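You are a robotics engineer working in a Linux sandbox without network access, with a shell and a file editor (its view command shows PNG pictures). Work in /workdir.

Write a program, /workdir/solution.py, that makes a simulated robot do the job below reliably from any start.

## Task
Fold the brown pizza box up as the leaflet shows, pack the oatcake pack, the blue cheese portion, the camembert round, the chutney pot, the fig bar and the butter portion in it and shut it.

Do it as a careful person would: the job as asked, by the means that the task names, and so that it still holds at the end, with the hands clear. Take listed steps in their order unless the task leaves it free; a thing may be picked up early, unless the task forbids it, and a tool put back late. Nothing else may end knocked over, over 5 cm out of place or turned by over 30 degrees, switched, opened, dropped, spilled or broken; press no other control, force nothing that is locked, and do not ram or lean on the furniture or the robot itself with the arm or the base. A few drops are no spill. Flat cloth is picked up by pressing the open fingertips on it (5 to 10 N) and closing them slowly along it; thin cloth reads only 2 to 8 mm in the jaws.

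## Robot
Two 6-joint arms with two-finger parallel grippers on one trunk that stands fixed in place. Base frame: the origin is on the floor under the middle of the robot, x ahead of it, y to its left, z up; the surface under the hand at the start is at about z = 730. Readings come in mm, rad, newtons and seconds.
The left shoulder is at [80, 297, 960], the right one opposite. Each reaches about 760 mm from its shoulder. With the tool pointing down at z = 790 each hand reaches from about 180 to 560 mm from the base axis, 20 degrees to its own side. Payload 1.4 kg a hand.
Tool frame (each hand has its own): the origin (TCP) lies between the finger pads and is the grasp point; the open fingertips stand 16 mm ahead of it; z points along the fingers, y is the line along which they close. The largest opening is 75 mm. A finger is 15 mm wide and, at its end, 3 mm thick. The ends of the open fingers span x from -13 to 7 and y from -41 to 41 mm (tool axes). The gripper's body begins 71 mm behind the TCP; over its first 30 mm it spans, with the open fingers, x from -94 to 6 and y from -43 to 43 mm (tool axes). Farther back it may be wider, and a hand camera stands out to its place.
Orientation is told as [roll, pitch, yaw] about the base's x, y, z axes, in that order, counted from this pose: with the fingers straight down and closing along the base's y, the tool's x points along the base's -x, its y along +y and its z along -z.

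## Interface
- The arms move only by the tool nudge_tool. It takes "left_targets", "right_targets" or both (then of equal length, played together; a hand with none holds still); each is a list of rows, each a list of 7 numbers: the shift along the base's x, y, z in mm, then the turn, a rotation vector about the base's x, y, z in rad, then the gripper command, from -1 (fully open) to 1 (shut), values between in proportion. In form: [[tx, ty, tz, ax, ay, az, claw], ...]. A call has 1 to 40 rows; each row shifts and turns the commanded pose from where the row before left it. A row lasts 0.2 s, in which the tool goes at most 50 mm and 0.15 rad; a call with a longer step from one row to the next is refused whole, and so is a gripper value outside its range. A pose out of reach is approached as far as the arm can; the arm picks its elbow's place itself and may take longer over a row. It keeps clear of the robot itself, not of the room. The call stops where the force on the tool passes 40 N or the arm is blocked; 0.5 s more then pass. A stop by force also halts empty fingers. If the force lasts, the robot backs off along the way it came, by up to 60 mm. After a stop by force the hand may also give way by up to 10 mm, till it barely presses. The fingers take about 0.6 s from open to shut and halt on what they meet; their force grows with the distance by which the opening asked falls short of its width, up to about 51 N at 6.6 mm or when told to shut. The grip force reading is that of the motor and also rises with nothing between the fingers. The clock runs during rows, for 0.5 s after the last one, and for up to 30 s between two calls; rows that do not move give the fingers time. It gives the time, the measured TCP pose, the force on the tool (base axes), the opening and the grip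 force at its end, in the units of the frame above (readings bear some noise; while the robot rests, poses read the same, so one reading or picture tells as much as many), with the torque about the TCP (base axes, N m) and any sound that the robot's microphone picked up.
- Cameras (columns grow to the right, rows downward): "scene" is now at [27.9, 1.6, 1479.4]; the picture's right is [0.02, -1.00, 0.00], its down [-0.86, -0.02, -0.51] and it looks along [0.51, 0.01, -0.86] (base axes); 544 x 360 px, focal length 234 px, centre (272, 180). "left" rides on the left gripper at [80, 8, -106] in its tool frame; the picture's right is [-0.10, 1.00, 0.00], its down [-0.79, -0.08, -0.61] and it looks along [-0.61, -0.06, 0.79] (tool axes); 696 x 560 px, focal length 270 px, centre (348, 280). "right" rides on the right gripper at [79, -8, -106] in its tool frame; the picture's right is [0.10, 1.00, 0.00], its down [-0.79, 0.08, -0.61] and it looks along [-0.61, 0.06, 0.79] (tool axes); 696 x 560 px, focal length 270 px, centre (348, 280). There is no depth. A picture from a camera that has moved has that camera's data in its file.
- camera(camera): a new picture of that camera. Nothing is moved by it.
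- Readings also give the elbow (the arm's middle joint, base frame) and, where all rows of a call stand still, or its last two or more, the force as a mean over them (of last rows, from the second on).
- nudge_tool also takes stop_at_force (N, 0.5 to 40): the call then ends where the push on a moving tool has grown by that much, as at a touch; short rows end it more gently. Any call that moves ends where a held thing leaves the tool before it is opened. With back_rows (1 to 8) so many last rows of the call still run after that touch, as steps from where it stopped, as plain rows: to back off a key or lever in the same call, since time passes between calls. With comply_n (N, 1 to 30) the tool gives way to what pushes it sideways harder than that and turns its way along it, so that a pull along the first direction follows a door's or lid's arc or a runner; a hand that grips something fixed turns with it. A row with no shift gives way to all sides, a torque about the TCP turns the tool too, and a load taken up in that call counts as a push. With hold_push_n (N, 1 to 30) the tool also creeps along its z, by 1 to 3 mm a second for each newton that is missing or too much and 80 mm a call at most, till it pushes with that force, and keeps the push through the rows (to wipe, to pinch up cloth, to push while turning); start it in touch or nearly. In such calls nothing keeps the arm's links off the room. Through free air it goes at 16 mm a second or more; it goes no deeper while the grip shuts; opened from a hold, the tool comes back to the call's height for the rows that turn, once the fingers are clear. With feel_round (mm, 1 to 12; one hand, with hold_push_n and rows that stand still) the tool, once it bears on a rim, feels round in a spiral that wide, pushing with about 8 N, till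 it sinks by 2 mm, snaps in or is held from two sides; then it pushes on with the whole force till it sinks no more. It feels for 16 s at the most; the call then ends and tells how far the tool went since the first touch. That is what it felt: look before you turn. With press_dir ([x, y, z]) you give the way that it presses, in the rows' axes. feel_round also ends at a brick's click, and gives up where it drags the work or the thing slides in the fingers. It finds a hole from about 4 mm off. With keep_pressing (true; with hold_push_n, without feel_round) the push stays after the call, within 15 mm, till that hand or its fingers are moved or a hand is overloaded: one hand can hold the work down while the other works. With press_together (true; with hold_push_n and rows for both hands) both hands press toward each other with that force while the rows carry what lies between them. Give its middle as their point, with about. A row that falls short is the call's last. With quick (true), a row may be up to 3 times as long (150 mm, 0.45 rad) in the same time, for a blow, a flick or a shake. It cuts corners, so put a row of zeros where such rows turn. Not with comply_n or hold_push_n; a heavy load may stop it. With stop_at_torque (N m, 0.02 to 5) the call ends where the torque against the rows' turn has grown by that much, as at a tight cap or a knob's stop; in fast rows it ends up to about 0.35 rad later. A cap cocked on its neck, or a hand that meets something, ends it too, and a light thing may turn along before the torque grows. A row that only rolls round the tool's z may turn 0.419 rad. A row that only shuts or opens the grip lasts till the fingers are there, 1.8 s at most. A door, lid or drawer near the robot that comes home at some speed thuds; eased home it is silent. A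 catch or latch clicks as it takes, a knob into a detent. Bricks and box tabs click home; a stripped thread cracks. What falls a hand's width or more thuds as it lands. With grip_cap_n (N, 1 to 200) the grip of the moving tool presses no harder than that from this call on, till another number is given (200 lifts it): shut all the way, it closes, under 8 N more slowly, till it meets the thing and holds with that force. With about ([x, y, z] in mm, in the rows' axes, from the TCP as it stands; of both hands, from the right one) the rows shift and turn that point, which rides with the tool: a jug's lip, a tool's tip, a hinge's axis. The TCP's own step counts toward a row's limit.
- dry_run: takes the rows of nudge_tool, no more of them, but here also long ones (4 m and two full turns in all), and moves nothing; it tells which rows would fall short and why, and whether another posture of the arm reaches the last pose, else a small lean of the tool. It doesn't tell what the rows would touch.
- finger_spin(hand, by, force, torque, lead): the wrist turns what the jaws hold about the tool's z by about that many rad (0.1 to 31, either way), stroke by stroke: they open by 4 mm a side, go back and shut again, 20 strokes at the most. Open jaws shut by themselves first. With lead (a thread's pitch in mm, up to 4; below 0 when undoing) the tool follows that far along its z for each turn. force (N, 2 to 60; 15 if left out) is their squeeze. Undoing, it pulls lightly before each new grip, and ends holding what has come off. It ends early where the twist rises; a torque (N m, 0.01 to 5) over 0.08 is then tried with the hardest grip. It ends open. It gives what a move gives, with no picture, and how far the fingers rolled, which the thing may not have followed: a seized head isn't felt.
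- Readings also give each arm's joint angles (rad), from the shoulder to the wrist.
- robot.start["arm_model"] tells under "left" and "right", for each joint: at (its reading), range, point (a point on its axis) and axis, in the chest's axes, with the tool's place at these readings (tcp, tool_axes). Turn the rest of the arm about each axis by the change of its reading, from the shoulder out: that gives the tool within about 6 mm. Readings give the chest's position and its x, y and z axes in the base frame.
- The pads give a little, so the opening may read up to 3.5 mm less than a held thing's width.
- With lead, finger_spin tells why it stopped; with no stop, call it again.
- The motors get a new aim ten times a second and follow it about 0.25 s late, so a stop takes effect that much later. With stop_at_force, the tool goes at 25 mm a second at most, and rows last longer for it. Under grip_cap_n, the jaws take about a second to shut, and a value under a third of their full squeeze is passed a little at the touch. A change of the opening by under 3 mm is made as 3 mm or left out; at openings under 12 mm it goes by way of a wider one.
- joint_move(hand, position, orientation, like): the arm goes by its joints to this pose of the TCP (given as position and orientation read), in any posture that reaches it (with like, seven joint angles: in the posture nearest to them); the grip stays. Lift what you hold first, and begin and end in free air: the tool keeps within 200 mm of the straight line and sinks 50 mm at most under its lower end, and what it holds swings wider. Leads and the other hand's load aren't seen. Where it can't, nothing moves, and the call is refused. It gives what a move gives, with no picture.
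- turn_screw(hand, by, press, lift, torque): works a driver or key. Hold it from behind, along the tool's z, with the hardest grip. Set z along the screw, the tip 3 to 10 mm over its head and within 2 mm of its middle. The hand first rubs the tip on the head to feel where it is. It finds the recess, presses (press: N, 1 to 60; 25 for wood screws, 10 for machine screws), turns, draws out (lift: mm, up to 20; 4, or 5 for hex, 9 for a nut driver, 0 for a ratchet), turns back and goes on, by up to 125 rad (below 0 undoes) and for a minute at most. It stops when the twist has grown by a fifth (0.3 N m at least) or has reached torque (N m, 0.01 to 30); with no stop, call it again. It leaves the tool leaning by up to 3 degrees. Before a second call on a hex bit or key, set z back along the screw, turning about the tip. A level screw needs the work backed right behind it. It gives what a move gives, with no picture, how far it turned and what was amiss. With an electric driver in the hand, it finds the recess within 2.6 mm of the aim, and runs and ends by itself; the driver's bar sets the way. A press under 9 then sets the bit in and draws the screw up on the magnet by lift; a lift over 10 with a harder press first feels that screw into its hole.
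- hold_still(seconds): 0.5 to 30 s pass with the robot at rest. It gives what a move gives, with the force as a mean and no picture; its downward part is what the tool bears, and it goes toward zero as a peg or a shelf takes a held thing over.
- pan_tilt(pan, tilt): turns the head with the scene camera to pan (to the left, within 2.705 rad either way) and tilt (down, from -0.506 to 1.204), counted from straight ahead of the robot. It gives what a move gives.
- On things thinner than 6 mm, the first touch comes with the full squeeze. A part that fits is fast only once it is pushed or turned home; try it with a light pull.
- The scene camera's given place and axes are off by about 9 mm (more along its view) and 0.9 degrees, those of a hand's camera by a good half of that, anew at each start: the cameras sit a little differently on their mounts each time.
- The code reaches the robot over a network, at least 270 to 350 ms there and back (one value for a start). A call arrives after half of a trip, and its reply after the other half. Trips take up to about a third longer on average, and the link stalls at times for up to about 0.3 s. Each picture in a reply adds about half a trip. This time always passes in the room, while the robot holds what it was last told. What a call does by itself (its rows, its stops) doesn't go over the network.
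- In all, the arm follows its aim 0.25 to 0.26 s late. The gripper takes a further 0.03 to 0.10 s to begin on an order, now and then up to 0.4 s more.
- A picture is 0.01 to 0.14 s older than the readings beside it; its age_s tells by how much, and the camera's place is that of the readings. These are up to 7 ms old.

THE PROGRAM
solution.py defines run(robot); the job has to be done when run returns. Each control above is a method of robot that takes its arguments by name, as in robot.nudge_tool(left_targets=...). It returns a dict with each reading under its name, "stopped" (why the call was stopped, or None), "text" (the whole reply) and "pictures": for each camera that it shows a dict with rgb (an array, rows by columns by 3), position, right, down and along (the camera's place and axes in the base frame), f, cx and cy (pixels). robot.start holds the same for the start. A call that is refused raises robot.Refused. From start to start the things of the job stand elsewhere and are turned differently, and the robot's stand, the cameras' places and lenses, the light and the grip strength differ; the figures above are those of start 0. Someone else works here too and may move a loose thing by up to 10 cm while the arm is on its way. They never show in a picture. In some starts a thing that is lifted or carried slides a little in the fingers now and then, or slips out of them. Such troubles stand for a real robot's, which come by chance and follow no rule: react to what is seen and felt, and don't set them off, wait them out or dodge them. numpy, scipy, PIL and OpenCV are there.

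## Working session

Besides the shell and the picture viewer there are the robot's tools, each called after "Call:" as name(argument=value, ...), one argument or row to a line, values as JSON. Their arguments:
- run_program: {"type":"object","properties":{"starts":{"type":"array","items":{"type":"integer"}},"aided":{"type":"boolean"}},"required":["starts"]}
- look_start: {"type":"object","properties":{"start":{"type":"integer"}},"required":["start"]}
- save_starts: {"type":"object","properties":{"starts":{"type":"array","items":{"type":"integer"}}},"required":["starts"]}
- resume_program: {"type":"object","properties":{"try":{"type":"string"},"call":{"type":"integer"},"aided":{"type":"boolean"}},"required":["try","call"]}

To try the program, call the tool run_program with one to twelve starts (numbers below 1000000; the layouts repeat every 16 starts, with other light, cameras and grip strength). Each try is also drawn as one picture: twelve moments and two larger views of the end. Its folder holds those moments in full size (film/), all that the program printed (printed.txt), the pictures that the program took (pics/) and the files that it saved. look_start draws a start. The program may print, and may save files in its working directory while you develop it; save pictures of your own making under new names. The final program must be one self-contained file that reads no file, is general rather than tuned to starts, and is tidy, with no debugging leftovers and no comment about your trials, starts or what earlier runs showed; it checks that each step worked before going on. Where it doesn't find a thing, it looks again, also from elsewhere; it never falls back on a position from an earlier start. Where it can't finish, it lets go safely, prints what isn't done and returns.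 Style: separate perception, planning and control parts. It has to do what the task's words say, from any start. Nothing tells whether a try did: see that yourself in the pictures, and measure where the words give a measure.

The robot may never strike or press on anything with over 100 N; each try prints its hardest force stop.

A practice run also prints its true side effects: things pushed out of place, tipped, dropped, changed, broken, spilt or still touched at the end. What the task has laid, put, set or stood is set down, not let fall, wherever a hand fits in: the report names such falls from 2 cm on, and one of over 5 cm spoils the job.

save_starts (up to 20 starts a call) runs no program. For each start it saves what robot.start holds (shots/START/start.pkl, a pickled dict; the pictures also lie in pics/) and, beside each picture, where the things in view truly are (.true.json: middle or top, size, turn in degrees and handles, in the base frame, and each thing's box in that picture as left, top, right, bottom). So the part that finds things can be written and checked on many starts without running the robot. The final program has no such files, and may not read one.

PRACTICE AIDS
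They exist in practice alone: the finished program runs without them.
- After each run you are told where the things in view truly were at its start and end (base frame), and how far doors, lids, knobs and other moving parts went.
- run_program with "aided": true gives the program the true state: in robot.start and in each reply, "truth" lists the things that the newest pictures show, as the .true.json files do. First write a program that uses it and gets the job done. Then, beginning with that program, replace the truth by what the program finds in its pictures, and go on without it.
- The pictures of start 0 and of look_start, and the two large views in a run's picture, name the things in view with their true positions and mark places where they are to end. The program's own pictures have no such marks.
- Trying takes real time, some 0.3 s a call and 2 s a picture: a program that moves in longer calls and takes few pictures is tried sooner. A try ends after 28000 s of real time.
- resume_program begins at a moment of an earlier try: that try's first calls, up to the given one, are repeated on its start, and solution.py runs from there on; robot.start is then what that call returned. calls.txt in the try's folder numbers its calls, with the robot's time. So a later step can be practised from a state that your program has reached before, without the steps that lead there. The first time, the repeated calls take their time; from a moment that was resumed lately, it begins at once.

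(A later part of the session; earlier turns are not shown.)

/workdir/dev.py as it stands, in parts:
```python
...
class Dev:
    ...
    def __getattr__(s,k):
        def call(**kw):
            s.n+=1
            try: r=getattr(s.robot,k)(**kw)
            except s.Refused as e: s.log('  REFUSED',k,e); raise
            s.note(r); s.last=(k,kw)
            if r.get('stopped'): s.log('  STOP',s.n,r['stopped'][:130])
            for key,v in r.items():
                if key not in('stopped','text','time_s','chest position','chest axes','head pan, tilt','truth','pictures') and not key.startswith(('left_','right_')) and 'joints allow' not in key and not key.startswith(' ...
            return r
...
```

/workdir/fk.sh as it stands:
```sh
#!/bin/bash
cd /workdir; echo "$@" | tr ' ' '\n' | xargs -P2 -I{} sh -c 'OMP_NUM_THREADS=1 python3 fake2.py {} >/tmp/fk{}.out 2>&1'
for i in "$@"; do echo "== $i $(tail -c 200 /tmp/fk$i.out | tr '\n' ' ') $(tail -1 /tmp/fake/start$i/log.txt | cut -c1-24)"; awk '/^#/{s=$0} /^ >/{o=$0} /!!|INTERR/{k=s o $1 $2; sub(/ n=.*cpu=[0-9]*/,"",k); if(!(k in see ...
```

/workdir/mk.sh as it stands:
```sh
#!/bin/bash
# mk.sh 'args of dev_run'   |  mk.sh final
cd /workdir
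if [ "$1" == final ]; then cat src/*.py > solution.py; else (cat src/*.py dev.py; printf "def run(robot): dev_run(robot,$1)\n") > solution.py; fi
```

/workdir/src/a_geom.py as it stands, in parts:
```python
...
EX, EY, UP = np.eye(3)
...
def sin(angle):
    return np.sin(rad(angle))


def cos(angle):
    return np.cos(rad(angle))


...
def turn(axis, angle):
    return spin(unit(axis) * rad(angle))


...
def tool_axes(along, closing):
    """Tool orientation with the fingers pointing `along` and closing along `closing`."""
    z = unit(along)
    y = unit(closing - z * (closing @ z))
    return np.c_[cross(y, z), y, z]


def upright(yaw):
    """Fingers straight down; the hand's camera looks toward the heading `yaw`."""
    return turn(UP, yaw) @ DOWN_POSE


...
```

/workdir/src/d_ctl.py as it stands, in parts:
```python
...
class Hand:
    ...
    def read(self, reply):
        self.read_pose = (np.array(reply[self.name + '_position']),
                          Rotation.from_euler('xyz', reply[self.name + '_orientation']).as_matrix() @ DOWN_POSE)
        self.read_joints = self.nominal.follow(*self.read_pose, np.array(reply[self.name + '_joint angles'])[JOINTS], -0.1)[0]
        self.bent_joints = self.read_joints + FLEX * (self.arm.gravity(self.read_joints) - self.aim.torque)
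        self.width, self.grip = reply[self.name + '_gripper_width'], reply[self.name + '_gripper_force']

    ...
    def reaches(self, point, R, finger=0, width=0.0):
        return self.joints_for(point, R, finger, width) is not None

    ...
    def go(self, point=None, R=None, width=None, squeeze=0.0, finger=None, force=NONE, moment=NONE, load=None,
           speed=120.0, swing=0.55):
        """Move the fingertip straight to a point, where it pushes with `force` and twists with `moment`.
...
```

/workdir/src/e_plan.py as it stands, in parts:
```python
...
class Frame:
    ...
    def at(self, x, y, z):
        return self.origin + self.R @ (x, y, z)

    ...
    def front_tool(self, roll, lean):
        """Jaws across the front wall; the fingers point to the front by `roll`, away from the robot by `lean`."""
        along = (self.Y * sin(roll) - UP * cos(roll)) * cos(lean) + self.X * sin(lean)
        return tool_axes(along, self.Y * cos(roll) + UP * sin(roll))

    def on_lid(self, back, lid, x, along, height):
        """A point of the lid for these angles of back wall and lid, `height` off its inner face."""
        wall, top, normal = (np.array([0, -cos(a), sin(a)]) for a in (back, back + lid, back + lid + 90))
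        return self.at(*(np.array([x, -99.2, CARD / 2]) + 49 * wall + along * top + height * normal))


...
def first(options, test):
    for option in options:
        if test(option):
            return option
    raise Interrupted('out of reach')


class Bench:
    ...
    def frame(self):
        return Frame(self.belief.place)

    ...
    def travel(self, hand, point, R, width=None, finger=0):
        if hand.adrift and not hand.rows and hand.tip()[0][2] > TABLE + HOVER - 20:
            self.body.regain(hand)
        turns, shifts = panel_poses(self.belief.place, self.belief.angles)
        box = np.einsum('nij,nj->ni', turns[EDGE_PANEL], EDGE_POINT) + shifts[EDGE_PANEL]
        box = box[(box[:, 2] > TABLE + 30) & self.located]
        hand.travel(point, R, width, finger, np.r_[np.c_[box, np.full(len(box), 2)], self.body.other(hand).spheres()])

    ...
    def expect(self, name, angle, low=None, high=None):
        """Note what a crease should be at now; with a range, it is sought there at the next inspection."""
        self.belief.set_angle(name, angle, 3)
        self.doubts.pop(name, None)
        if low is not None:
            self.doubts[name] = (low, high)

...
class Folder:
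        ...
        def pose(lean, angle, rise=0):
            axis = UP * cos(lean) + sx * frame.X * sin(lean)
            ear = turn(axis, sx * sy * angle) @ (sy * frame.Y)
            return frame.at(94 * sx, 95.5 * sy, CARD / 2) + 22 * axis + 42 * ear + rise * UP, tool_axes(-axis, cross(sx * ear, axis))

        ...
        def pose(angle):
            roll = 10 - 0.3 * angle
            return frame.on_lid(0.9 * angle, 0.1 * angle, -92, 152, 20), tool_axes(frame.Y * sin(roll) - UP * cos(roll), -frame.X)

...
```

```bash
cd /workdir && sed -n 360,720p src/e_plan.py
```

```text
        gap = 90 + roll - angle
        inner, outer = -8 if angle < 60 else -18, max(length * sin(gap), 0) + 18
        low = max(outer * np.tan(rad(-roll)) + 1, 4)
        height = np.clip(length * (1 - cos(gap)) + low - 3, 10, length - 20)
        if angle > 60:
            low = height = length - 26
        point, R = crease.astride(roll, low, (inner + outer) / 2)
        self.bench.travel(hand, point + 64 * UP, R, outer - inner)
        hand.go(point + 40 * UP, speed=70)
        hand.rest(1)
        self.body.settle(hand, cap=200)
        self.bench.expect(name, angle, 0, 100)
        self.belief.loosen(8, 2)
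        hand.go(point, speed=45)
        hand.go(force=-2 * UP)
        hand.go(*crease.astride(roll, height), 3, SHUT, force=-5 * UP, moment=0.4 * crease.axis, speed=70)
        hand.rest(5)
        self.body.play()
        if not hand.holds(1.2, 12):
            return self.bench.let_go(hand, 70)
        hand.go(*crease.astride(max(roll, 4), height), force=-2 * UP, moment=0.4 * crease.axis)
        if work is not None:
            self.bench.shift([hand], work)
            crease = Crease(name, work)
        top = first(range(top, 20, -1), lambda r: hand.reaches(*crease.astride(r + 1, height)))
        for r in np.linspace(4, top, 10)[1:]:
            hand.go(*crease.astride(r, height), force=-6 * UP, moment=0.7 * crease.axis)
        self.body.wait(10)
        self.overfold[name] = deg(np.arcsin(hand.tip()[1][:, 2] @ crease.out)) if hand.holds(1.2, 12) else 0
        for r in np.linspace(top, -3, 9)[1:]:
            hand.go(*crease.astride(r, height), force=-UP * r / top * 4)
        self.bench.shift([hand], end)
        self.bench.let_go(hand)
        self.bench.expect(name, 85, 55, 100)

    def work_on(self, name, top, work, end):
        """One pass on a flat panel, by how far it has got; True once it stands."""
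        crease, angle = Crease(name, self.belief.place), self.belief.angle(name)
        if angle < 7:
            self.lift(crease)
        elif angle < 23:
            self.roll_up(crease, angle)
        else:
            self.bend_over(crease, angle, top, work, end)

    def stands(self, name):
        return self.measure(name) > 70 and self.overfold.get(name, 0) > 40

    def near_side(self):
        name, site = 'near side', self.bench.site
        if self.stands(name):
            return True
        crease = Crease(name, self.belief.place)
        miss = site.near_crease + 10 - crease.point[0]
        if self.belief.angle(name) < 50 and not -22 < miss < 12:
            return self.bench.drag(np.array([miss, -8, 0]))
        work = np.array([max(site.edge + 40, 360), site.walls[1], 0])
        self.work_on(name, 56, work, site.walls)

    def far_side(self):
        if self.stands('far side'):
            return True
        if self.bench.astray(self.bench.site.walls, (22, 45, 12)):
            return self.bench.carry(self.bench.site.walls)
        self.work_on('far side', 58, None, self.bench.site.walls)

    def pin(self, spot, bearing):
        """Press the blank down with a left fingertip, the hand slanting out of the right one's way."""
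        hand, point, out = self.left, self.bench.frame.at(*spot, CARD), turn(UP, bearing) @ self.bench.frame.X

        def tool(slant):
            return tool_axes(out * sin(slant) - UP * cos(slant), -out)

        R = tool(first(range(46, 70, 3), lambda s: all(hand.reaches(point + p, tool(s), 1, 50) for p in (8 * out, HOVER * UP))))
        self.bench.travel(hand, point + HOVER * UP, R, 50, 1)
        hand.go(point + 3 * UP, speed=90)
        hand.rest(1)
        hand.go(point, force=-14 * UP)

    def turn_ear(self, side, name):
        """Take an ear from above and turn it in about its crease, far past square."""
        hand, frame = self.right, self.bench.frame
        sx, sy = np.sign(PANELS[name].outline.mean(0)[:2])
        start = self.belief.angle(name)

        def pose(lean, angle, rise=0):
            axis = UP * cos(lean) + sx * frame.X * sin(lean)
            ear = turn(axis, sx * sy * angle) @ (sy * frame.Y)
            return frame.at(94 * sx, 95.5 * sy, CARD / 2) + 22 * axis + 42 * ear + rise * UP, tool_axes(-axis, cross(sx * ear, axis))

        lean = first(np.arange(np.clip(90 - self.belief.angle(side), 2, 12), -12, -2),
                     lambda a: all(hand.reaches(*pose(a, *p)) for p in ((start, 50), (45, 0), (85, 50))))
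        top = first(range(150, 110, -3), lambda a: hand.reaches(*pose(lean, a)))
        self.bench.travel(hand, *pose(lean, start, 50), 45)
        hand.go(*pose(lean, start), speed=80)
        hand.go(width=3, squeeze=10)
        hand.rest(3)
        self.body.play(cap=18)
        self.bench.expect(name, start, 0, 100)
        self.belief.loosen(3, 1)
        if not hand.holds(1, 10):
            return self.bench.let_go(hand, 45)
        for angle in np.arange(top, start, -7.5)[::-1]:
            hand.go(*pose(lean, angle), moment=-0.15 * sx * sy * pose(lean, 0)[1][:, 2], swing=0.7)
        hand.rest(10)
        for angle in np.arange(top, 84, -7.5)[1:]:
            hand.go(*pose(lean, angle), swing=0.7)
        hand.rest(1)
        self.body.play()
        held = hand.holds(1, 10)
        self.bench.let_go(hand, 28)
        self.bench.expect(name, *((84, 60, 100) if held else (start, 0, 100)))

    def ears(self):
        bench, names = self.bench, ('near front ear', 'near back ear', 'far back ear', 'far front ear')
        bench.inspect(self.right, (0, -60, HOVER + 20), 90, [name for name in names if 'front' in name])
        if any('back' in name for name in bench.doubts):
            bench.inspect(self.right, (0, -30, HOVER + 20), -80, names)
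        open_ears = [name for name in names if self.belief.angle(name) < 66]
        if not open_ears:
            return True
        if bench.astray(bench.site.walls):
            return bench.carry(bench.site.walls)
        for side, spot, bearing in (('near', (70, 185), -100), ('far', (-20, 185), -90)):
            if any(side in name for name in open_ears):
                bench.hover(self.right, bench.frame.at(0, -70, HOVER + 20), 90)
                self.pin(spot, bearing)
                for name in [name for name in open_ears if side in name]:
                    bench.confirm(self.right)
                    self.turn_ear(side + ' side', name)
                self.left.go()
                self.left.go(self.left.aimed_tip(1)[0] + HOVER * UP)
        bench.travel(self.left, bench.frame.at(0, 330, 130), bench.frame.front_tool(-40, 10), 0)

    def front_edge(self):
        """Raise the end of the front strip, so that a finger gets under it."""
        angle = self.measure('inner') + self.belief.angle('rim')
        crease = Crease('inner', self.belief.place)
        if angle > 15:
            return True
        self.belief.set_angle('rim', 3, 3)
        if angle < 7:
            self.lift(crease, 14, 36)
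        else:
            self.roll_up(crease, angle, 46, 7)

    def front_wall(self):
        """While the right hand holds the near side upright, roll the front strip over the ears and seat its tabs."""
        bench, hand, site = self.bench, self.left, self.bench.site
        bench.inspect(self.right, (-30, -20, HOVER + 10), 90)
        bench.grip_near_side(-45, 22)
        bench.shift([self.right], site.front)
        self.press_side()
        bench.travel(hand, bench.frame.at(-5, 225, HOVER), bench.frame.front_tool(-40, 8), 0, -1)
        bench.confirm(self.right)
        bench.confirm(hand)
        self.body.heard = ''
        bench.expect('front', 45, 0, 100)
        self.sweep(8, (217, 40, -40), (211, 6, -40), (187, 6, -40))
        self.sweep(12, (174, 50, -40, 0, -3, 0), (139, 80, -36, 0, -2, -0.5))
        if bench.astray(site.rolled, (99, 25, 99)):
            self.right.go()
            self.body.play()
            bench.shift([self.right, hand], site.rolled)
            self.press_side()
            bench.look(self.right)
        self.sweep(14, (103, 86, -26, 0, -1.6, -2))
        lean = self.sweep(6, (77, 76, -16, 56, -0.7, -4), (64, 58, -8, 56, 0, -6), (67, 37, -2, 54, 1, -6), (78, 26, 0, 34, 3, -4))
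        latched = self.seat_tabs(lean)
        bench.let_go(hand, 36)
        self.body.play()
        bench.park(hand)
        if latched:
            for name, angle in (('front', 90), ('rim', 86), ('inner', 94), ('near side', 89), ('far side', 89)):
                bench.expect(name, angle)
            self.right.go()
            bench.shift([self.right], site.near_wing)
        bench.let_go(self.right)
        return latched

    def press_side(self):
        self.right.go(force=-13 * UP, moment=0.2 * self.bench.frame.Y)

    def sweep(self, lean, *marks):
        """Lead the inner left fingertip through marks: y, z, roll, and then width and push along y and z."""
        hand, frame = self.left, self.bench.frame
        lean = first(range(lean, 50, 2), lambda a: all(hand.reaches(frame.at(-5, y, z), frame.front_tool(roll, a - 2), -1, 45)
                                                       for y, z, roll, *_ in marks))
        for y, z, roll, *rest in marks:
            width, along, up = rest or (0, 0, 0)
            hand.go(frame.at(-5, y, z), frame.front_tool(roll, lean), width, finger=-1, force=along * frame.Y + up * UP, speed=60)
            hand.rest(2)
        self.body.play()
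        return lean

    def seat_tabs(self, lean):
        """Squeeze the double wall flat at its foot, then stroke it down till both tabs have clicked."""
        hand, frame = self.left, self.bench.frame
        hand.go(frame.at(-5, 76, 7), width=40, force=2 * frame.Y - 4 * UP, speed=40)
        hand.go(frame.at(-5, 96, 6), width=8, squeeze=SHUT, finger=0, force=-frame.Y - 3 * UP, speed=40)
        hand.rest(6)
        self.body.play(cap=200)
        for x in (-5, 20, -25):
            if self.body.heard.count('click') >= 2:
                break
            hand.go(frame.at(hand.aimed_tip()[0] @ frame.X - frame.origin @ frame.X, 96, 10), width=30)
            hand.rest(1)
            hand.go(frame.at(x, 96, 36), speed=60)
            hand.go(width=9, squeeze=SHUT)
            hand.rest(8)
            hand.go(frame.at(x, 96, 24), force=-14 * UP, speed=40)
            hand.rest(4)
            self.body.play(cap=5)
        return 'click' in self.body.heard

    def flap(self):
        site = self.bench.site
        if self.stands('flap'):
            return True
        if self.bench.astray(site.near_wing, (35, 60, 15)):
            return self.bench.carry(site.near_wing)
        self.work_on('flap', 52, None, site.near_wing)

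    def near_wing(self):
        name, site = 'near wing', self.bench.site
        if self.stands(name):
            return True
        crease = Crease(name, self.belief.place)
        if not -12 < crease.point[0] - site.near_crease - 10 < 22:
            return self.bench.carry(site.near_wing)
        self.work_on(name, 58, crease.place_for(258, -10 if site.edge > 300 else 0), site.far_wing)

    def far_wing(self):
        site = self.bench.site
        if self.stands('far wing'):
            return True
        if self.bench.astray(site.far_wing, (22, 60, 12)):
            return self.bench.carry(site.far_wing)
        self.work_on('far wing', 58, None, site.packing)

    def hold_front(self):
        """Clamp the front wall with the left hand and press it on the table."""
        hand, bench = self.left, self.bench
        for arrived in (False, True):
            frame = bench.frame
            point = frame.at(-5, 95, 26)
            lean = first(range(6, 45, 2), lambda a: all(hand.reaches(point + z * UP, frame.front_tool(-2, a - 2)) for z in (0, 55)))
            bench.travel(hand, point + 52 * UP, frame.front_tool(-2, lean), 45)
            if not arrived:
                bench.confirm(hand)
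        hand.go(point, speed=80)
        hand.go(width=9, squeeze=SHUT)
        hand.rest(3)
        hand.go(force=-10 * UP)
        self.body.play(cap=200)
        if not hand.holds(5, 16):
            raise Interrupted('missed the front wall')

    def back_wall(self):
        """Swing the lid up by its near wing, which folds the back wall; it then stands half open."""
        bench, hand = self.bench, self.right
        if 'back' in bench.doubts:
            bench.inspect(hand, (-150, -120, 150), 0, ['back'])
            if self.belief.angle('back') > 25:
                return True
        bench.inspect(hand, (0, -200, HOVER + 10), 90)
        if bench.astray(bench.site.packing, (25, 30, 9)):
            return bench.carry(bench.site.packing)
        self.hold_front()
        frame, start = bench.frame, self.belief.angle('back')

        def pose(angle):
            roll = 10 - 0.3 * angle
            return frame.on_lid(0.9 * angle, 0.1 * angle, -92, 152, 20), tool_axes(frame.Y * sin(roll) - UP * cos(roll), -frame.X)

        point, R = pose(start)
        bench.travel(hand, point + 55 * UP, R, 40)
        hand.go(point, speed=70)
        hand.go(width=3, squeeze=20)
        hand.rest(4)
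        self.body.play(cap=16)
        if not hand.holds(1, 10):
            raise Interrupted('missed the wing')
        bench.expect('back', 45, 0, 80)
        self.belief.set_angle('lid', 3, 4)
        for angle in np.linspace(start, 100, 16)[1:]:
            hand.go(*pose(angle))
        self.body.wait(4)
        for angle in np.linspace(100, 45, 9)[1:]:
            hand.go(*pose(angle))
        hand.go(width=26)
        hand.rest(2)
        hand.go(hand.aimed_tip()[0] + 60 * (frame.Y * cos(45) + UP * sin(45)))
        self.body.play(cap=200)
        bench.let_go(self.left)
        self.belief.loosen(5, 1.5)

    def shut(self):
        """Push the lid over from behind; the left hand holds the box, then guides the flap in."""
        bench, hand = self.bench, self.right
        self.hold_front()
        frame, x = bench.frame, -10
        end = frame.local(frame.on_lid(self.belief.angle('back'), self.belief.angle('lid'), x, 188, 0))
        bench.travel(hand, frame.at(x - 10, min(end[1] - 45, -300), 110), frame.front_tool(62, 20), 0)
        bench.expect('back', 55, 0, 95)
        hand.go(frame.at(x, -200, 108))
        hand.go(frame.at(x, -120, 98), frame.front_tool(58, 20), force=3 * frame.Y - UP)
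        self.left.rest(6)
        self.left.go(force=-10 * UP - 2 * frame.Y, moment=0.3 * frame.X)
        self.body.play()

        def press(angle, along, roll, forward, down):
            hand.go(frame.on_lid(90, angle, x, along, -4), frame.front_tool(roll, 20), force=forward * frame.Y - down * UP, speed=40)
            hand.rest(3)

        press(20, 48, 52, 4.5, 3)
        press(38, 48, 45, 3, 6)
        self.body.play()
        guide = frame.front_tool(-32, first(range(10, 45, 2), lambda a: self.left.reaches(frame.at(0, 84, 56), frame.front_tool(-32, a - 2))))
        self.left.go()
        self.left.go(width=28)
        self.left.rest(1)
        self.left.go(frame.at(-5, 104, 64), frame.front_tool(-20, 0) @ frame.front_tool(-32, 0).T @ guide)
        self.left.go(frame.at(0, 100, 64), guide, 0)
        self.left.go(frame.at(0, 84, 56), speed=40)
        self.left.rest(2)
        self.body.settle(self.left)
        press(52, 48, 38, 3, 8)
        press(64, 50, 32, 2.5, 9)
        self.body.play()
        bench.expect('back', 88)
        for push in (2, 5, 8):
            press(78, 53, 26, 2 + 0.5 * push, 11)
            self.left.go(force=-push * frame.Y)
            bench.expect('lid', 78, 35, 95)
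            bench.look(self.left, ['lid'])
            if self.belief.angle('lid') > 79.5:
                break
        self.left.go(frame.at(0, 104, 66))
        self.left.go(frame.at(0, 170, 100))
        self.body.play()
        press(84, 54, 22, 0, 14)
        press(90, 54, 20, 0, 16)
        self.body.wait(5)
        hand.go()
        hand.go(hand.aimed_tip()[0] + 80 * UP, frame.front_tool(10, 20), speed=70)
        bench.expect('lid', 90, 20, 95)
        self.belief.loosen(5, 1.5)
        bench.inspect(self.left, (-30, 150, 90), -70, ['lid'])
        return self.belief.angle('lid') > 85
```

```bash
cd /workdir && cat src/f_pack.py
```

```text
def finger_outline(width):
    """Points on the outside of the fingers, the gripper's body and its camera, in the tool frame."""
    zs = np.linspace(-65, 16, 12)
    lows, thicks = (np.interp(zs, [-65, -45, -15, 0, 16], v) for v in ([-94, -55, -30, -18, -6], [30, 20, 8, 5, 3]))
    points = [(x, s * (width / 2 + y), z) for z, low, thick in zip(zs, lows, thicks) for x, y in ((low, 2), (7, thick)) for s in (-1, 1)]
    return np.array(points + [(x, y, z) for x, z in ((-94, -71), (10, -71), (106, -104)) for y in (-50, 0, 50)])


class Grasp:
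    """A way to take a food: the hand, whether the jaws span its length, and how far the fingers slant."""

    def __init__(self, food, hand, lengthwise, pitch):
        self.food, self.hand, self.lengthwise, self.pitch = food, hand, lengthwise, pitch
        self.span = food.length if lengthwise else food.width

    def poses(self, place, floor):
        """Fingertip poses that hold the food at a place, each with its cost."""
        hand, centre = self.hand, np.r_[place[:2], floor + self.food.height / 2]
        bearing = hand.bearing(centre)
        headings = bearing + np.array([0, -30, 30, -60, 60]) if self.food.round else place[2] + 90 * self.lengthwise + np.array([0, 180])
        for heading in headings:
            for lean in (0, 5, 10, 15):
                R = turn(turn(UP, bearing) @ EY, -lean) @ turn(UP, heading) @ turn(EY, -self.pitch) @ DOWN_POSE
                low = 1 + 7 * abs(R[2, 0]) + self.span / 2 * abs(R[2, 1])
                tip = centre + 3 * R[:, 0] + R[:, 2] * (floor + low - centre[2] - 3 * R[2, 0]) / R[2, 2]
                if hand.reaches(tip, R) and hand.reaches(np.r_[tip[:2], TABLE + HOVER], R):
                    yield lean ** 2 / 20 + abs((heading - bearing + 180) % 360 - 180) / 90, tip, R
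                    break

    def pick(self):
        return min(self.poses(self.food.place, self.food.floor), key=lambda p: p[0], default=(np.inf,))

    def put(self, frame, slot):
        options = []
        for cost, tip, R in self.poses(np.r_[frame.at(*slot, 0)[:2], frame.place[2] + 90], TABLE + CARD):
            x, y, z = frame.local(tip + (finger_outline(self.span + 9) - tip_offset(0, 0)) @ R.T).T
            inside = np.minimum(92.5 - abs(x), np.minimum(89 - y, y + 94))
            room = min(inside[(z < 54) & (inside > -25)].min(), ((z + 1.4 * (y + 99)) / 1.7)[y < -99].min(initial=99))
            options.append((cost + max(5 - room, 0) ** 2 / 12, tip, R))
        return min(options, key=lambda p: p[0], default=(np.inf,))


class Packer:
    """Moves the foods from the tray into the box."""

    SLOTS = [(51, -39), (0, -39), (51, 33), (-51, -39), (0, 33), (-51, 33)]

    def __init__(self, bench):
        self.bench, self.body = bench, bench.body
        self.packed = []

    def grasps(self, food):
        for hand in self.body.hands:
            for lengthwise in (True,) if food.round else (True, False):
                for pitch in (5, 15, 25, 33, 41, 50):
                    grasp = Grasp(food, hand, lengthwise, pitch)
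                    cost = grasp.pick()[0] + abs(pitch - 15) / 15 + (not lengthwise) + 2 * (hand is self.bench.right)
                    if cost < np.inf:
                        yield cost, grasp

    def plan(self, loose):
        """Share the free slots out among the loose foods; gives (grasp, slot) pairs, the farthest slot first."""
        frame = self.bench.frame
        taken = np.array([frame.local(np.r_[food.place[:2], TABLE])[:2] for food in self.packed] + [(999, 999)])
        free = sorted(self.SLOTS, key=lambda slot: -norm((taken - slot) / (51, 72), axis=1).min())[:len(loose)]
        table = []
        for food in loose:
            grasps = sorted(self.grasps(food), key=lambda g: g[0])
            table.append([])
            for slot in free:
                best = (1e3, None)
                for cost, grasp in grasps:
                    if cost < best[0]:
                        best = min(best, (cost + grasp.put(frame, slot)[0], grasp), key=lambda g: g[0])
                table[-1].append(best)
        pairs = zip(*linear_sum_assignment([[cost for cost, _ in row] for row in table]))
        return sorted([(table[i][k][1], free[k]) for i, k in pairs if table[i][k][1]], key=lambda p: self.SLOTS.index(p[1]))

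    def sight(self, hand, food, reach):
        """Measure a food's place anew from where the hand is."""
        return not self.bench.seek_foods(self.bench.food_shot(hand), [food], spots_around(food.place, reach, 4), 0.44)

    def take(self, grasp):
        bench, hand, food = self.bench, grasp.hand, grasp.food
        bench.park(self.body.other(hand))
        self.body.play()
        for _ in range(3):
            before, pose = food.place.copy(), grasp.pick()[1:]
            if not pose:
                raise Interrupted('out of reach')
            bench.travel(hand, np.r_[pose[0][:2], TABLE + HOVER], pose[1], 75)
            if not self.sight(hand, food, 16):
                food.place = None
                raise Interrupted('food not where expected')
            if norm(food.place[:2] - before[:2]) < 12:
                break
        pose = grasp.pick()[1:]
        if not pose:
            raise Interrupted('out of reach')
        tip, R = pose
        hand.go(tip + 28 * UP, R, min(grasp.span + 19, 75), speed=90)
        hand.rest(1)
        self.body.settle(hand, cap=200)
        hand.go(tip, speed=40)
        hand.go(force=-1.5 * UP)
        hand.rest(1)
        hand.go(width=grasp.span, squeeze=SHUT)
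        hand.rest(9)
        self.body.play(cap=5)
        if not hand.holds(grasp.span - 6, grasp.span + 6):
            raise Interrupted('missed the food')
        hand.aim.width = hand.width

    def stow(self, grasp, slot):
        bench, hand, food = self.bench, grasp.hand, grasp.food
        for last in (False, False, True):
            try:
                _, tip, R = grasp.put(bench.frame, slot)
                bench.travel(hand, np.r_[tip[:2], TABLE + HOVER], R)
                bench.look(hand)
                tip, R = grasp.put(bench.frame, slot)[1:] or (tip, R)
                hand.go(tip + 30 * UP, R, speed=70)
                hand.rest(1)
                self.body.settle(hand)
                hand.go(tip, speed=35)
                hand.go(force=-2 * UP)
                hand.rest(2)
                self.body.play()
                break
            except Interrupted:
                hand.cancel()
                if last or not hand.holds(grasp.span - 6, grasp.span + 6):
                    raise
        bench.let_go(hand, hand.width + 10)
        food.place, food.floor = np.r_[bench.frame.at(*slot, 0)[:2], bench.frame.place[2] + 90], TABLE + CARD
        self.packed.append(food)

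    def take_stock(self):
        """See from above which foods lie in the box."""
        bench, missing = self.bench, self.bench.foods
        bench.park(bench.right)
        for spot, heading in (((-20, 30, 130), -45), ((10, 60, 110), -90), ((-20, 0, 110), -10)):
            if missing is bench.foods or any(food in self.packed for food in missing):
                shot = bench.inspect(bench.left, spot, heading)
                spots = [bench.frame.at(*spot, 0)[:2] for spot in spots_around((0, 0), 76, 4)]
                for food in missing:
                    food.floor = TABLE + CARD
                missing = bench.seek_foods(shot, missing, np.array(spots), 0.48)
        self.packed = [food for food in bench.foods if food not in missing]
        return missing

    def pack(self):
        loose = self.take_stock()
        if not loose:
            return True
        lost = self.bench.scout(loose)
        for grasp, slot in self.plan([food for food in loose if food not in lost]):
            self.take(grasp)
            self.stow(grasp, slot)


def job(bench, folder, packer):
    """The steps in their order: what each one does, its method, and how often it may be tried."""
    return [('find the things', bench.survey, 3), ('fold the near side up', folder.near_side, 16),
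            ('fold the far side up', folder.far_side, 14), ('turn the ears in', folder.ears, 6),
            ('lift the front strip', folder.front_edge, 8), ('roll the front wall', folder.front_wall, 4),
            ('fold the flap', folder.flap, 12), ('fold the near wing', folder.near_wing, 14),
            ('fold the far wing', folder.far_wing, 14), ('raise the back wall', folder.back_wall, 5),
            ('pack the foods', packer.pack, 10), ('shut the lid', folder.shut, 3)]


def work(bench, steps):
    for index, (_, step, tries) in enumerate(steps):
        if not bench.persist(step, tries):
            print('Not done:', '; '.join(name for name, *_ in steps[index:]))
            break
    else:
        print('The box is folded, packed and shut.')
    bench.persist(bench.stand_clear, 3)


def run(robot):
    bench = Bench(robot)
    work(bench, job(bench, Folder(bench), Packer(bench)))
```

```bash
cd /workdir && python3 - <<'E'
import re
p='src/e_plan.py'; s=open(p).read()
s=s.replace("roll = 10 - 0.3 * angle","roll = 10 - 0.15 * angle")
s=s.replace("""        bench.travel(hand, frame.at(x - 10, min(end[1] - 45, -300), 110), frame.front_tool(62, 20), 0)
        bench.expect('back', 55, 0, 95)
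        hand.go(frame.at(x, -200, 108))
        hand.go(frame.at(x, -120, 98), frame.front_tool(58, 20), force=3 * frame.Y - UP)
""","""
        def behind(y, z, roll):
            point = frame.at(x, y, z)
            return point, frame.front_tool(roll, first(range(20, 70, 4), lambda a: hand.reaches(point, frame.front_tool(roll + 3, a - 3))))

        bench.travel(hand, *behind(min(end[1] - 45, -300), 110, 62), 0)
        bench.expect('back', 55, 0, 95)
        hand.go(*behind(-200, 108, 62))
        hand.go(*behind(-120, 98, 58), force=3 * frame.Y - UP)
""")
open(p,'w').write(s)
E
./mk.sh "" && time N=6 ./fk.sh 0 1 2 3 4 5 6 7 8 9 10 11 12 13 14 15
```

```text
== 0 The box is folded, packed and shut.  # END n=282 t=770 base=0
== 1 Not done: raise the back wall; pack the foods; shut the lid  # END n=226 t=610 base=0
# raise the back wall  > hold_front   INTERRUPTED out of reach ['back_wall:1581', 'travel:1067', 'travel:835']
# raise the back wall  > regain left   !! SHORT 225 left 33
== 2 The box is folded, packed and shut.  # END n=277 t=752 base=0
== 3 The box is folded, packed and shut.  # END n=277 t=749 base=0
== 4 The box is folded, packed and shut.  # END n=277 t=751 base=0
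== 5 The box is folded, packed and shut.  # END n=280 t=756 base=0
== 6 The box is folded, packed and shut.  # END n=283 t=770 base=0
== 7 The box is folded, packed and shut.  # END n=280 t=760 base=0
== 8 The box is folded, packed and shut.  # END n=280 t=754 base=0
== 9 Not done: raise the back wall; pack the foods; shut the lid  # END n=229 t=621 base=0
# raise the back wall  > hold_front   INTERRUPTED out of reach ['back_wall:1581', 'travel:1067', 'travel:835']
# raise the back wall  > free_hands   !! PLATE 228 left 12
== 10 Not done: raise the back wall; pack the foods; shut the lid  # END n=229 t=624 base=0
# raise the back wall  > hold_front   INTERRUPTED out of reach ['back_wall:1581', 'travel:1067', 'travel:835']
# raise the back wall  > regain left   !! SHORT 228 left 19
== 11 The box is folded, packed and shut.  # END n=277 t=747 base=0
== 12 The box is folded, packed and shut.  # END n=277 t=752 base=0
== 13 The box is folded, packed and shut.  # END n=277 t=748 base=0
== 14 The box is folded, packed and shut.  # END n=277 t=753 base=0
== 15 The box is folded, packed and shut.  # END n=277 t=756 base=0
real	1m33.731s
user	2m55.619s
sys	0m1.315s
```

```bash
cd /workdir && grep -n -A12 "raise the back" /tmp/fake/start1/log.txt | head -40; grep site /tmp/fake/start{1,9,10,6,3}/log.txt; sed -n 1575,1583p solution.py
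```

```text
391:# raise the back wall n=189 t=538 cpu=5
392-  EXTRA 190 arm_model {'left': {'at': [-0.44104, 0.10542, 0.0, 1.69768, 1.34198, 1.57743, -0.43354], 'range': [[-2.58309, 3.01942], 
393-  190 540s R(-0 -200 82) e(-0 0 -0) r(0 0 -0) f(0 0 0) w75 g0 
394- > hold_front
395-  EXTRA 192 arm_model {'left': {'at': [-0.44104, 0.10542, 0.0, 1.69768, 1.34198, 1.57743, -0.43354], 'range': [[-2.58309, 3.01942], 
396-  192 544s L(-5 95 78) e(-0 0 -0) r(0 0 -0) f(-0 0 -0) w45 g0 
397-  EXTRA 194 arm_model {'left': {'at': [-0.44104, 0.10542, 0.0, 1.69768, 1.34198, 1.57743, -0.43354], 'range': [[-2.58309, 3.01942], 
398-  194 549s L(-5 95 26) e(-0 0 -0) r(0 0 -0) f(-0 0 -12) w9 g0 
399-  INTERRUPTED out of reach ['back_wall:1581', 'travel:1067', 'travel:835']
400- > free_hands
401- > withdraw left
402-  EXTRA 195 arm_model {'left': {'at': [-0.44104, 0.10542, 0.0, 1.69768, 1.34198, 1.57743, -0.43354], 'range': [[-2.58309, 3.01942], 
403-  195 551s L(-12 98 77) e(-0 0 -0) r(0 0 -0) f(-0 0 1) w31 g0 
--
407:# raise the back wall n=196 t=553 cpu=5
408-  EXTRA 197 arm_model {'left': {'at': [-0.44104, 0.10542, 0.0, 1.69768, 1.34198, 1.57743, -0.43354], 'range': [[-2.58309, 3.01942], 
409-  197 554s R(-0 -200 82) e(-0 0 -0) r(0 0 -0) f(0 0 0) w75 g0 
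410- > hold_front
411-  EXTRA 199 arm_model {'left': {'at': [-0.44104, 0.10542, 0.0, 1.69768, 1.34198, 1.57743, -0.43354], 'range': [[-2.58309, 3.01942], 
412-  199 556s L(-5 95 78) e(-0 0 -0) r(0 0 -0) f(-0 0 0) w45 g0 
413-  EXTRA 201 arm_model {'left': {'at': [-0.44104, 0.10542, 0.0, 1.69768, 1.34198, 1.57743, -0.43354], 'range': [[-2.58309, 3.01942], 
414-  201 560s L(-5 95 26) e(-0 0 -0) r(0 0 -0) f(-0 0 -12) w9 g0 
415-  INTERRUPTED out of reach ['back_wall:1581', 'travel:1067', 'travel:835']
416- > free_hands
417- > withdraw left
418-  EXTRA 202 arm_model {'left': {'at': [-0.44104, 0.10542, 0.0, 1.69768, 1.34198, 1.57743, -0.43354], 'range': [[-2.58309, 3.01942], 
419-  202 563s L(-12 98 77) e(-0 0 -0) r(0 0 -0) f(-0 0 1) w31 g0 
--
423:# raise the back wall n=203 t=564 cpu=5
424-  EXTRA 204 arm_model {'left': {'at': [-0.44104, 0.10542, 0.0, 1.69768, 1.34198, 1.57743, -0.43354], 'range': [[-2.58309, 3.01942], 
425-  204 566s R(-0 -200 82) e(-0 0 -0) r(0 0 -0) f(0 0 0) w75 g0 
426- > hold_front
427-  EXTRA 206 arm_model {'left': {'at': [-0.44104, 0.10542, 0.0, 1.69768, 1.34198, 1.57743, -0.43354], 'range': [[-2.58309, 3.01942], 
428-  206 568s L(-5 95 78) e(-0 0 -0) r(0 0 -0) f(-0 0 0) w45 g0 
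429-  EXTRA 208 arm_model {'left': {'at': [-0.44104, 0.10542, 0.0, 1.69768, 1.34198, 1.57743, -0.43354], 'range': [[-2.58309, 3.01942], 
430-  208 572s L(-5 95 26) e(-0 0 -0) r(0 0 -0) f(-0 0 -12) w9 g0 
431-  INTERRUPTED out of reach ['back_wall:1581', 'travel:1067', 'travel:835']
432- > free_hands
433- > withdraw left
434-  EXTRA 209 arm_model {'left': {'at': [-0.44104, 0.10542, 0.0, 1.69768, 1.34198, 1.57743, -0.43354], 'range': [[-2.58309, 3.01942], 
/tmp/fake/start1/log.txt: site 242 589 -58
/tmp/fake/start9/log.txt: site 242 606 -55
/tmp/fake/start10/log.txt: site 242 542 -65
/tmp/fake/start6/log.txt: site 342 695 -10
/tmp/fake/start3/log.txt: site 242 564 69

        def pose(angle):
            roll = 10 - 0.15 * angle
            return frame.on_lid(0.9 * angle, 0.1 * angle, -92, 152, 20), tool_axes(frame.Y * sin(roll) - UP * cos(roll), -frame.X)

        point, R = pose(start)
        bench.travel(hand, point + 55 * UP, R, 40)
        hand.go(point, speed=70)
        hand.go(width=3, squeeze=20)
```

```bash
cd /workdir && python3 - <<'E'
p='src/e_plan.py'; s=open(p).read()
s=s.replace("""        def pose(angle):
            roll = 10 - 0.15 * angle
            return frame.on_lid(0.9 * angle, 0.1 * angle, -92, 152, 20), tool_axes(frame.Y * sin(roll) - UP * cos(roll), -frame.X)

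        point, R = pose(start)
        bench.travel(hand, point + 55 * UP, R, 40)
""","""        def pose(angle, rise=0):
            point = frame.on_lid(0.9 * angle, 0.1 * angle, -92, 152, 20) + rise * UP
            tools = (turn(frame.X, roll) @ upright(frame.place[2] + 90) for roll in np.arange(10 - 0.15 * angle, -30, -3))
            return point, first(tools, lambda R: hand.reaches(point, R))

        bench.travel(hand, *pose(start, 55), 40)
""")
s=s.replace("""        hand.go(point, speed=70)
        hand.go(width=3, squeeze=20)
""","""        hand.go(*pose(start), speed=70)
        hand.go(width=3, squeeze=20)
""")
open(p,'w').write(s)
E
sed -i "s/'truth','pictures')/'truth','pictures','arm_model')/" dev.py
./mk.sh "" && time N=6 ./fk.sh 1 9 10 3
```

```text
== 1 The box is folded, packed and shut.  # END n=279 t=760 base=0
== 9 The box is folded, packed and shut.  # END n=284 t=778 base=0
== 10 The box is folded, packed and shut.  # END n=284 t=778 base=0
== 3 The box is folded, packed and shut.  # END n=277 t=749 base=0
real	0m31.424s
user	0m57.174s
sys	0m0.321s
```

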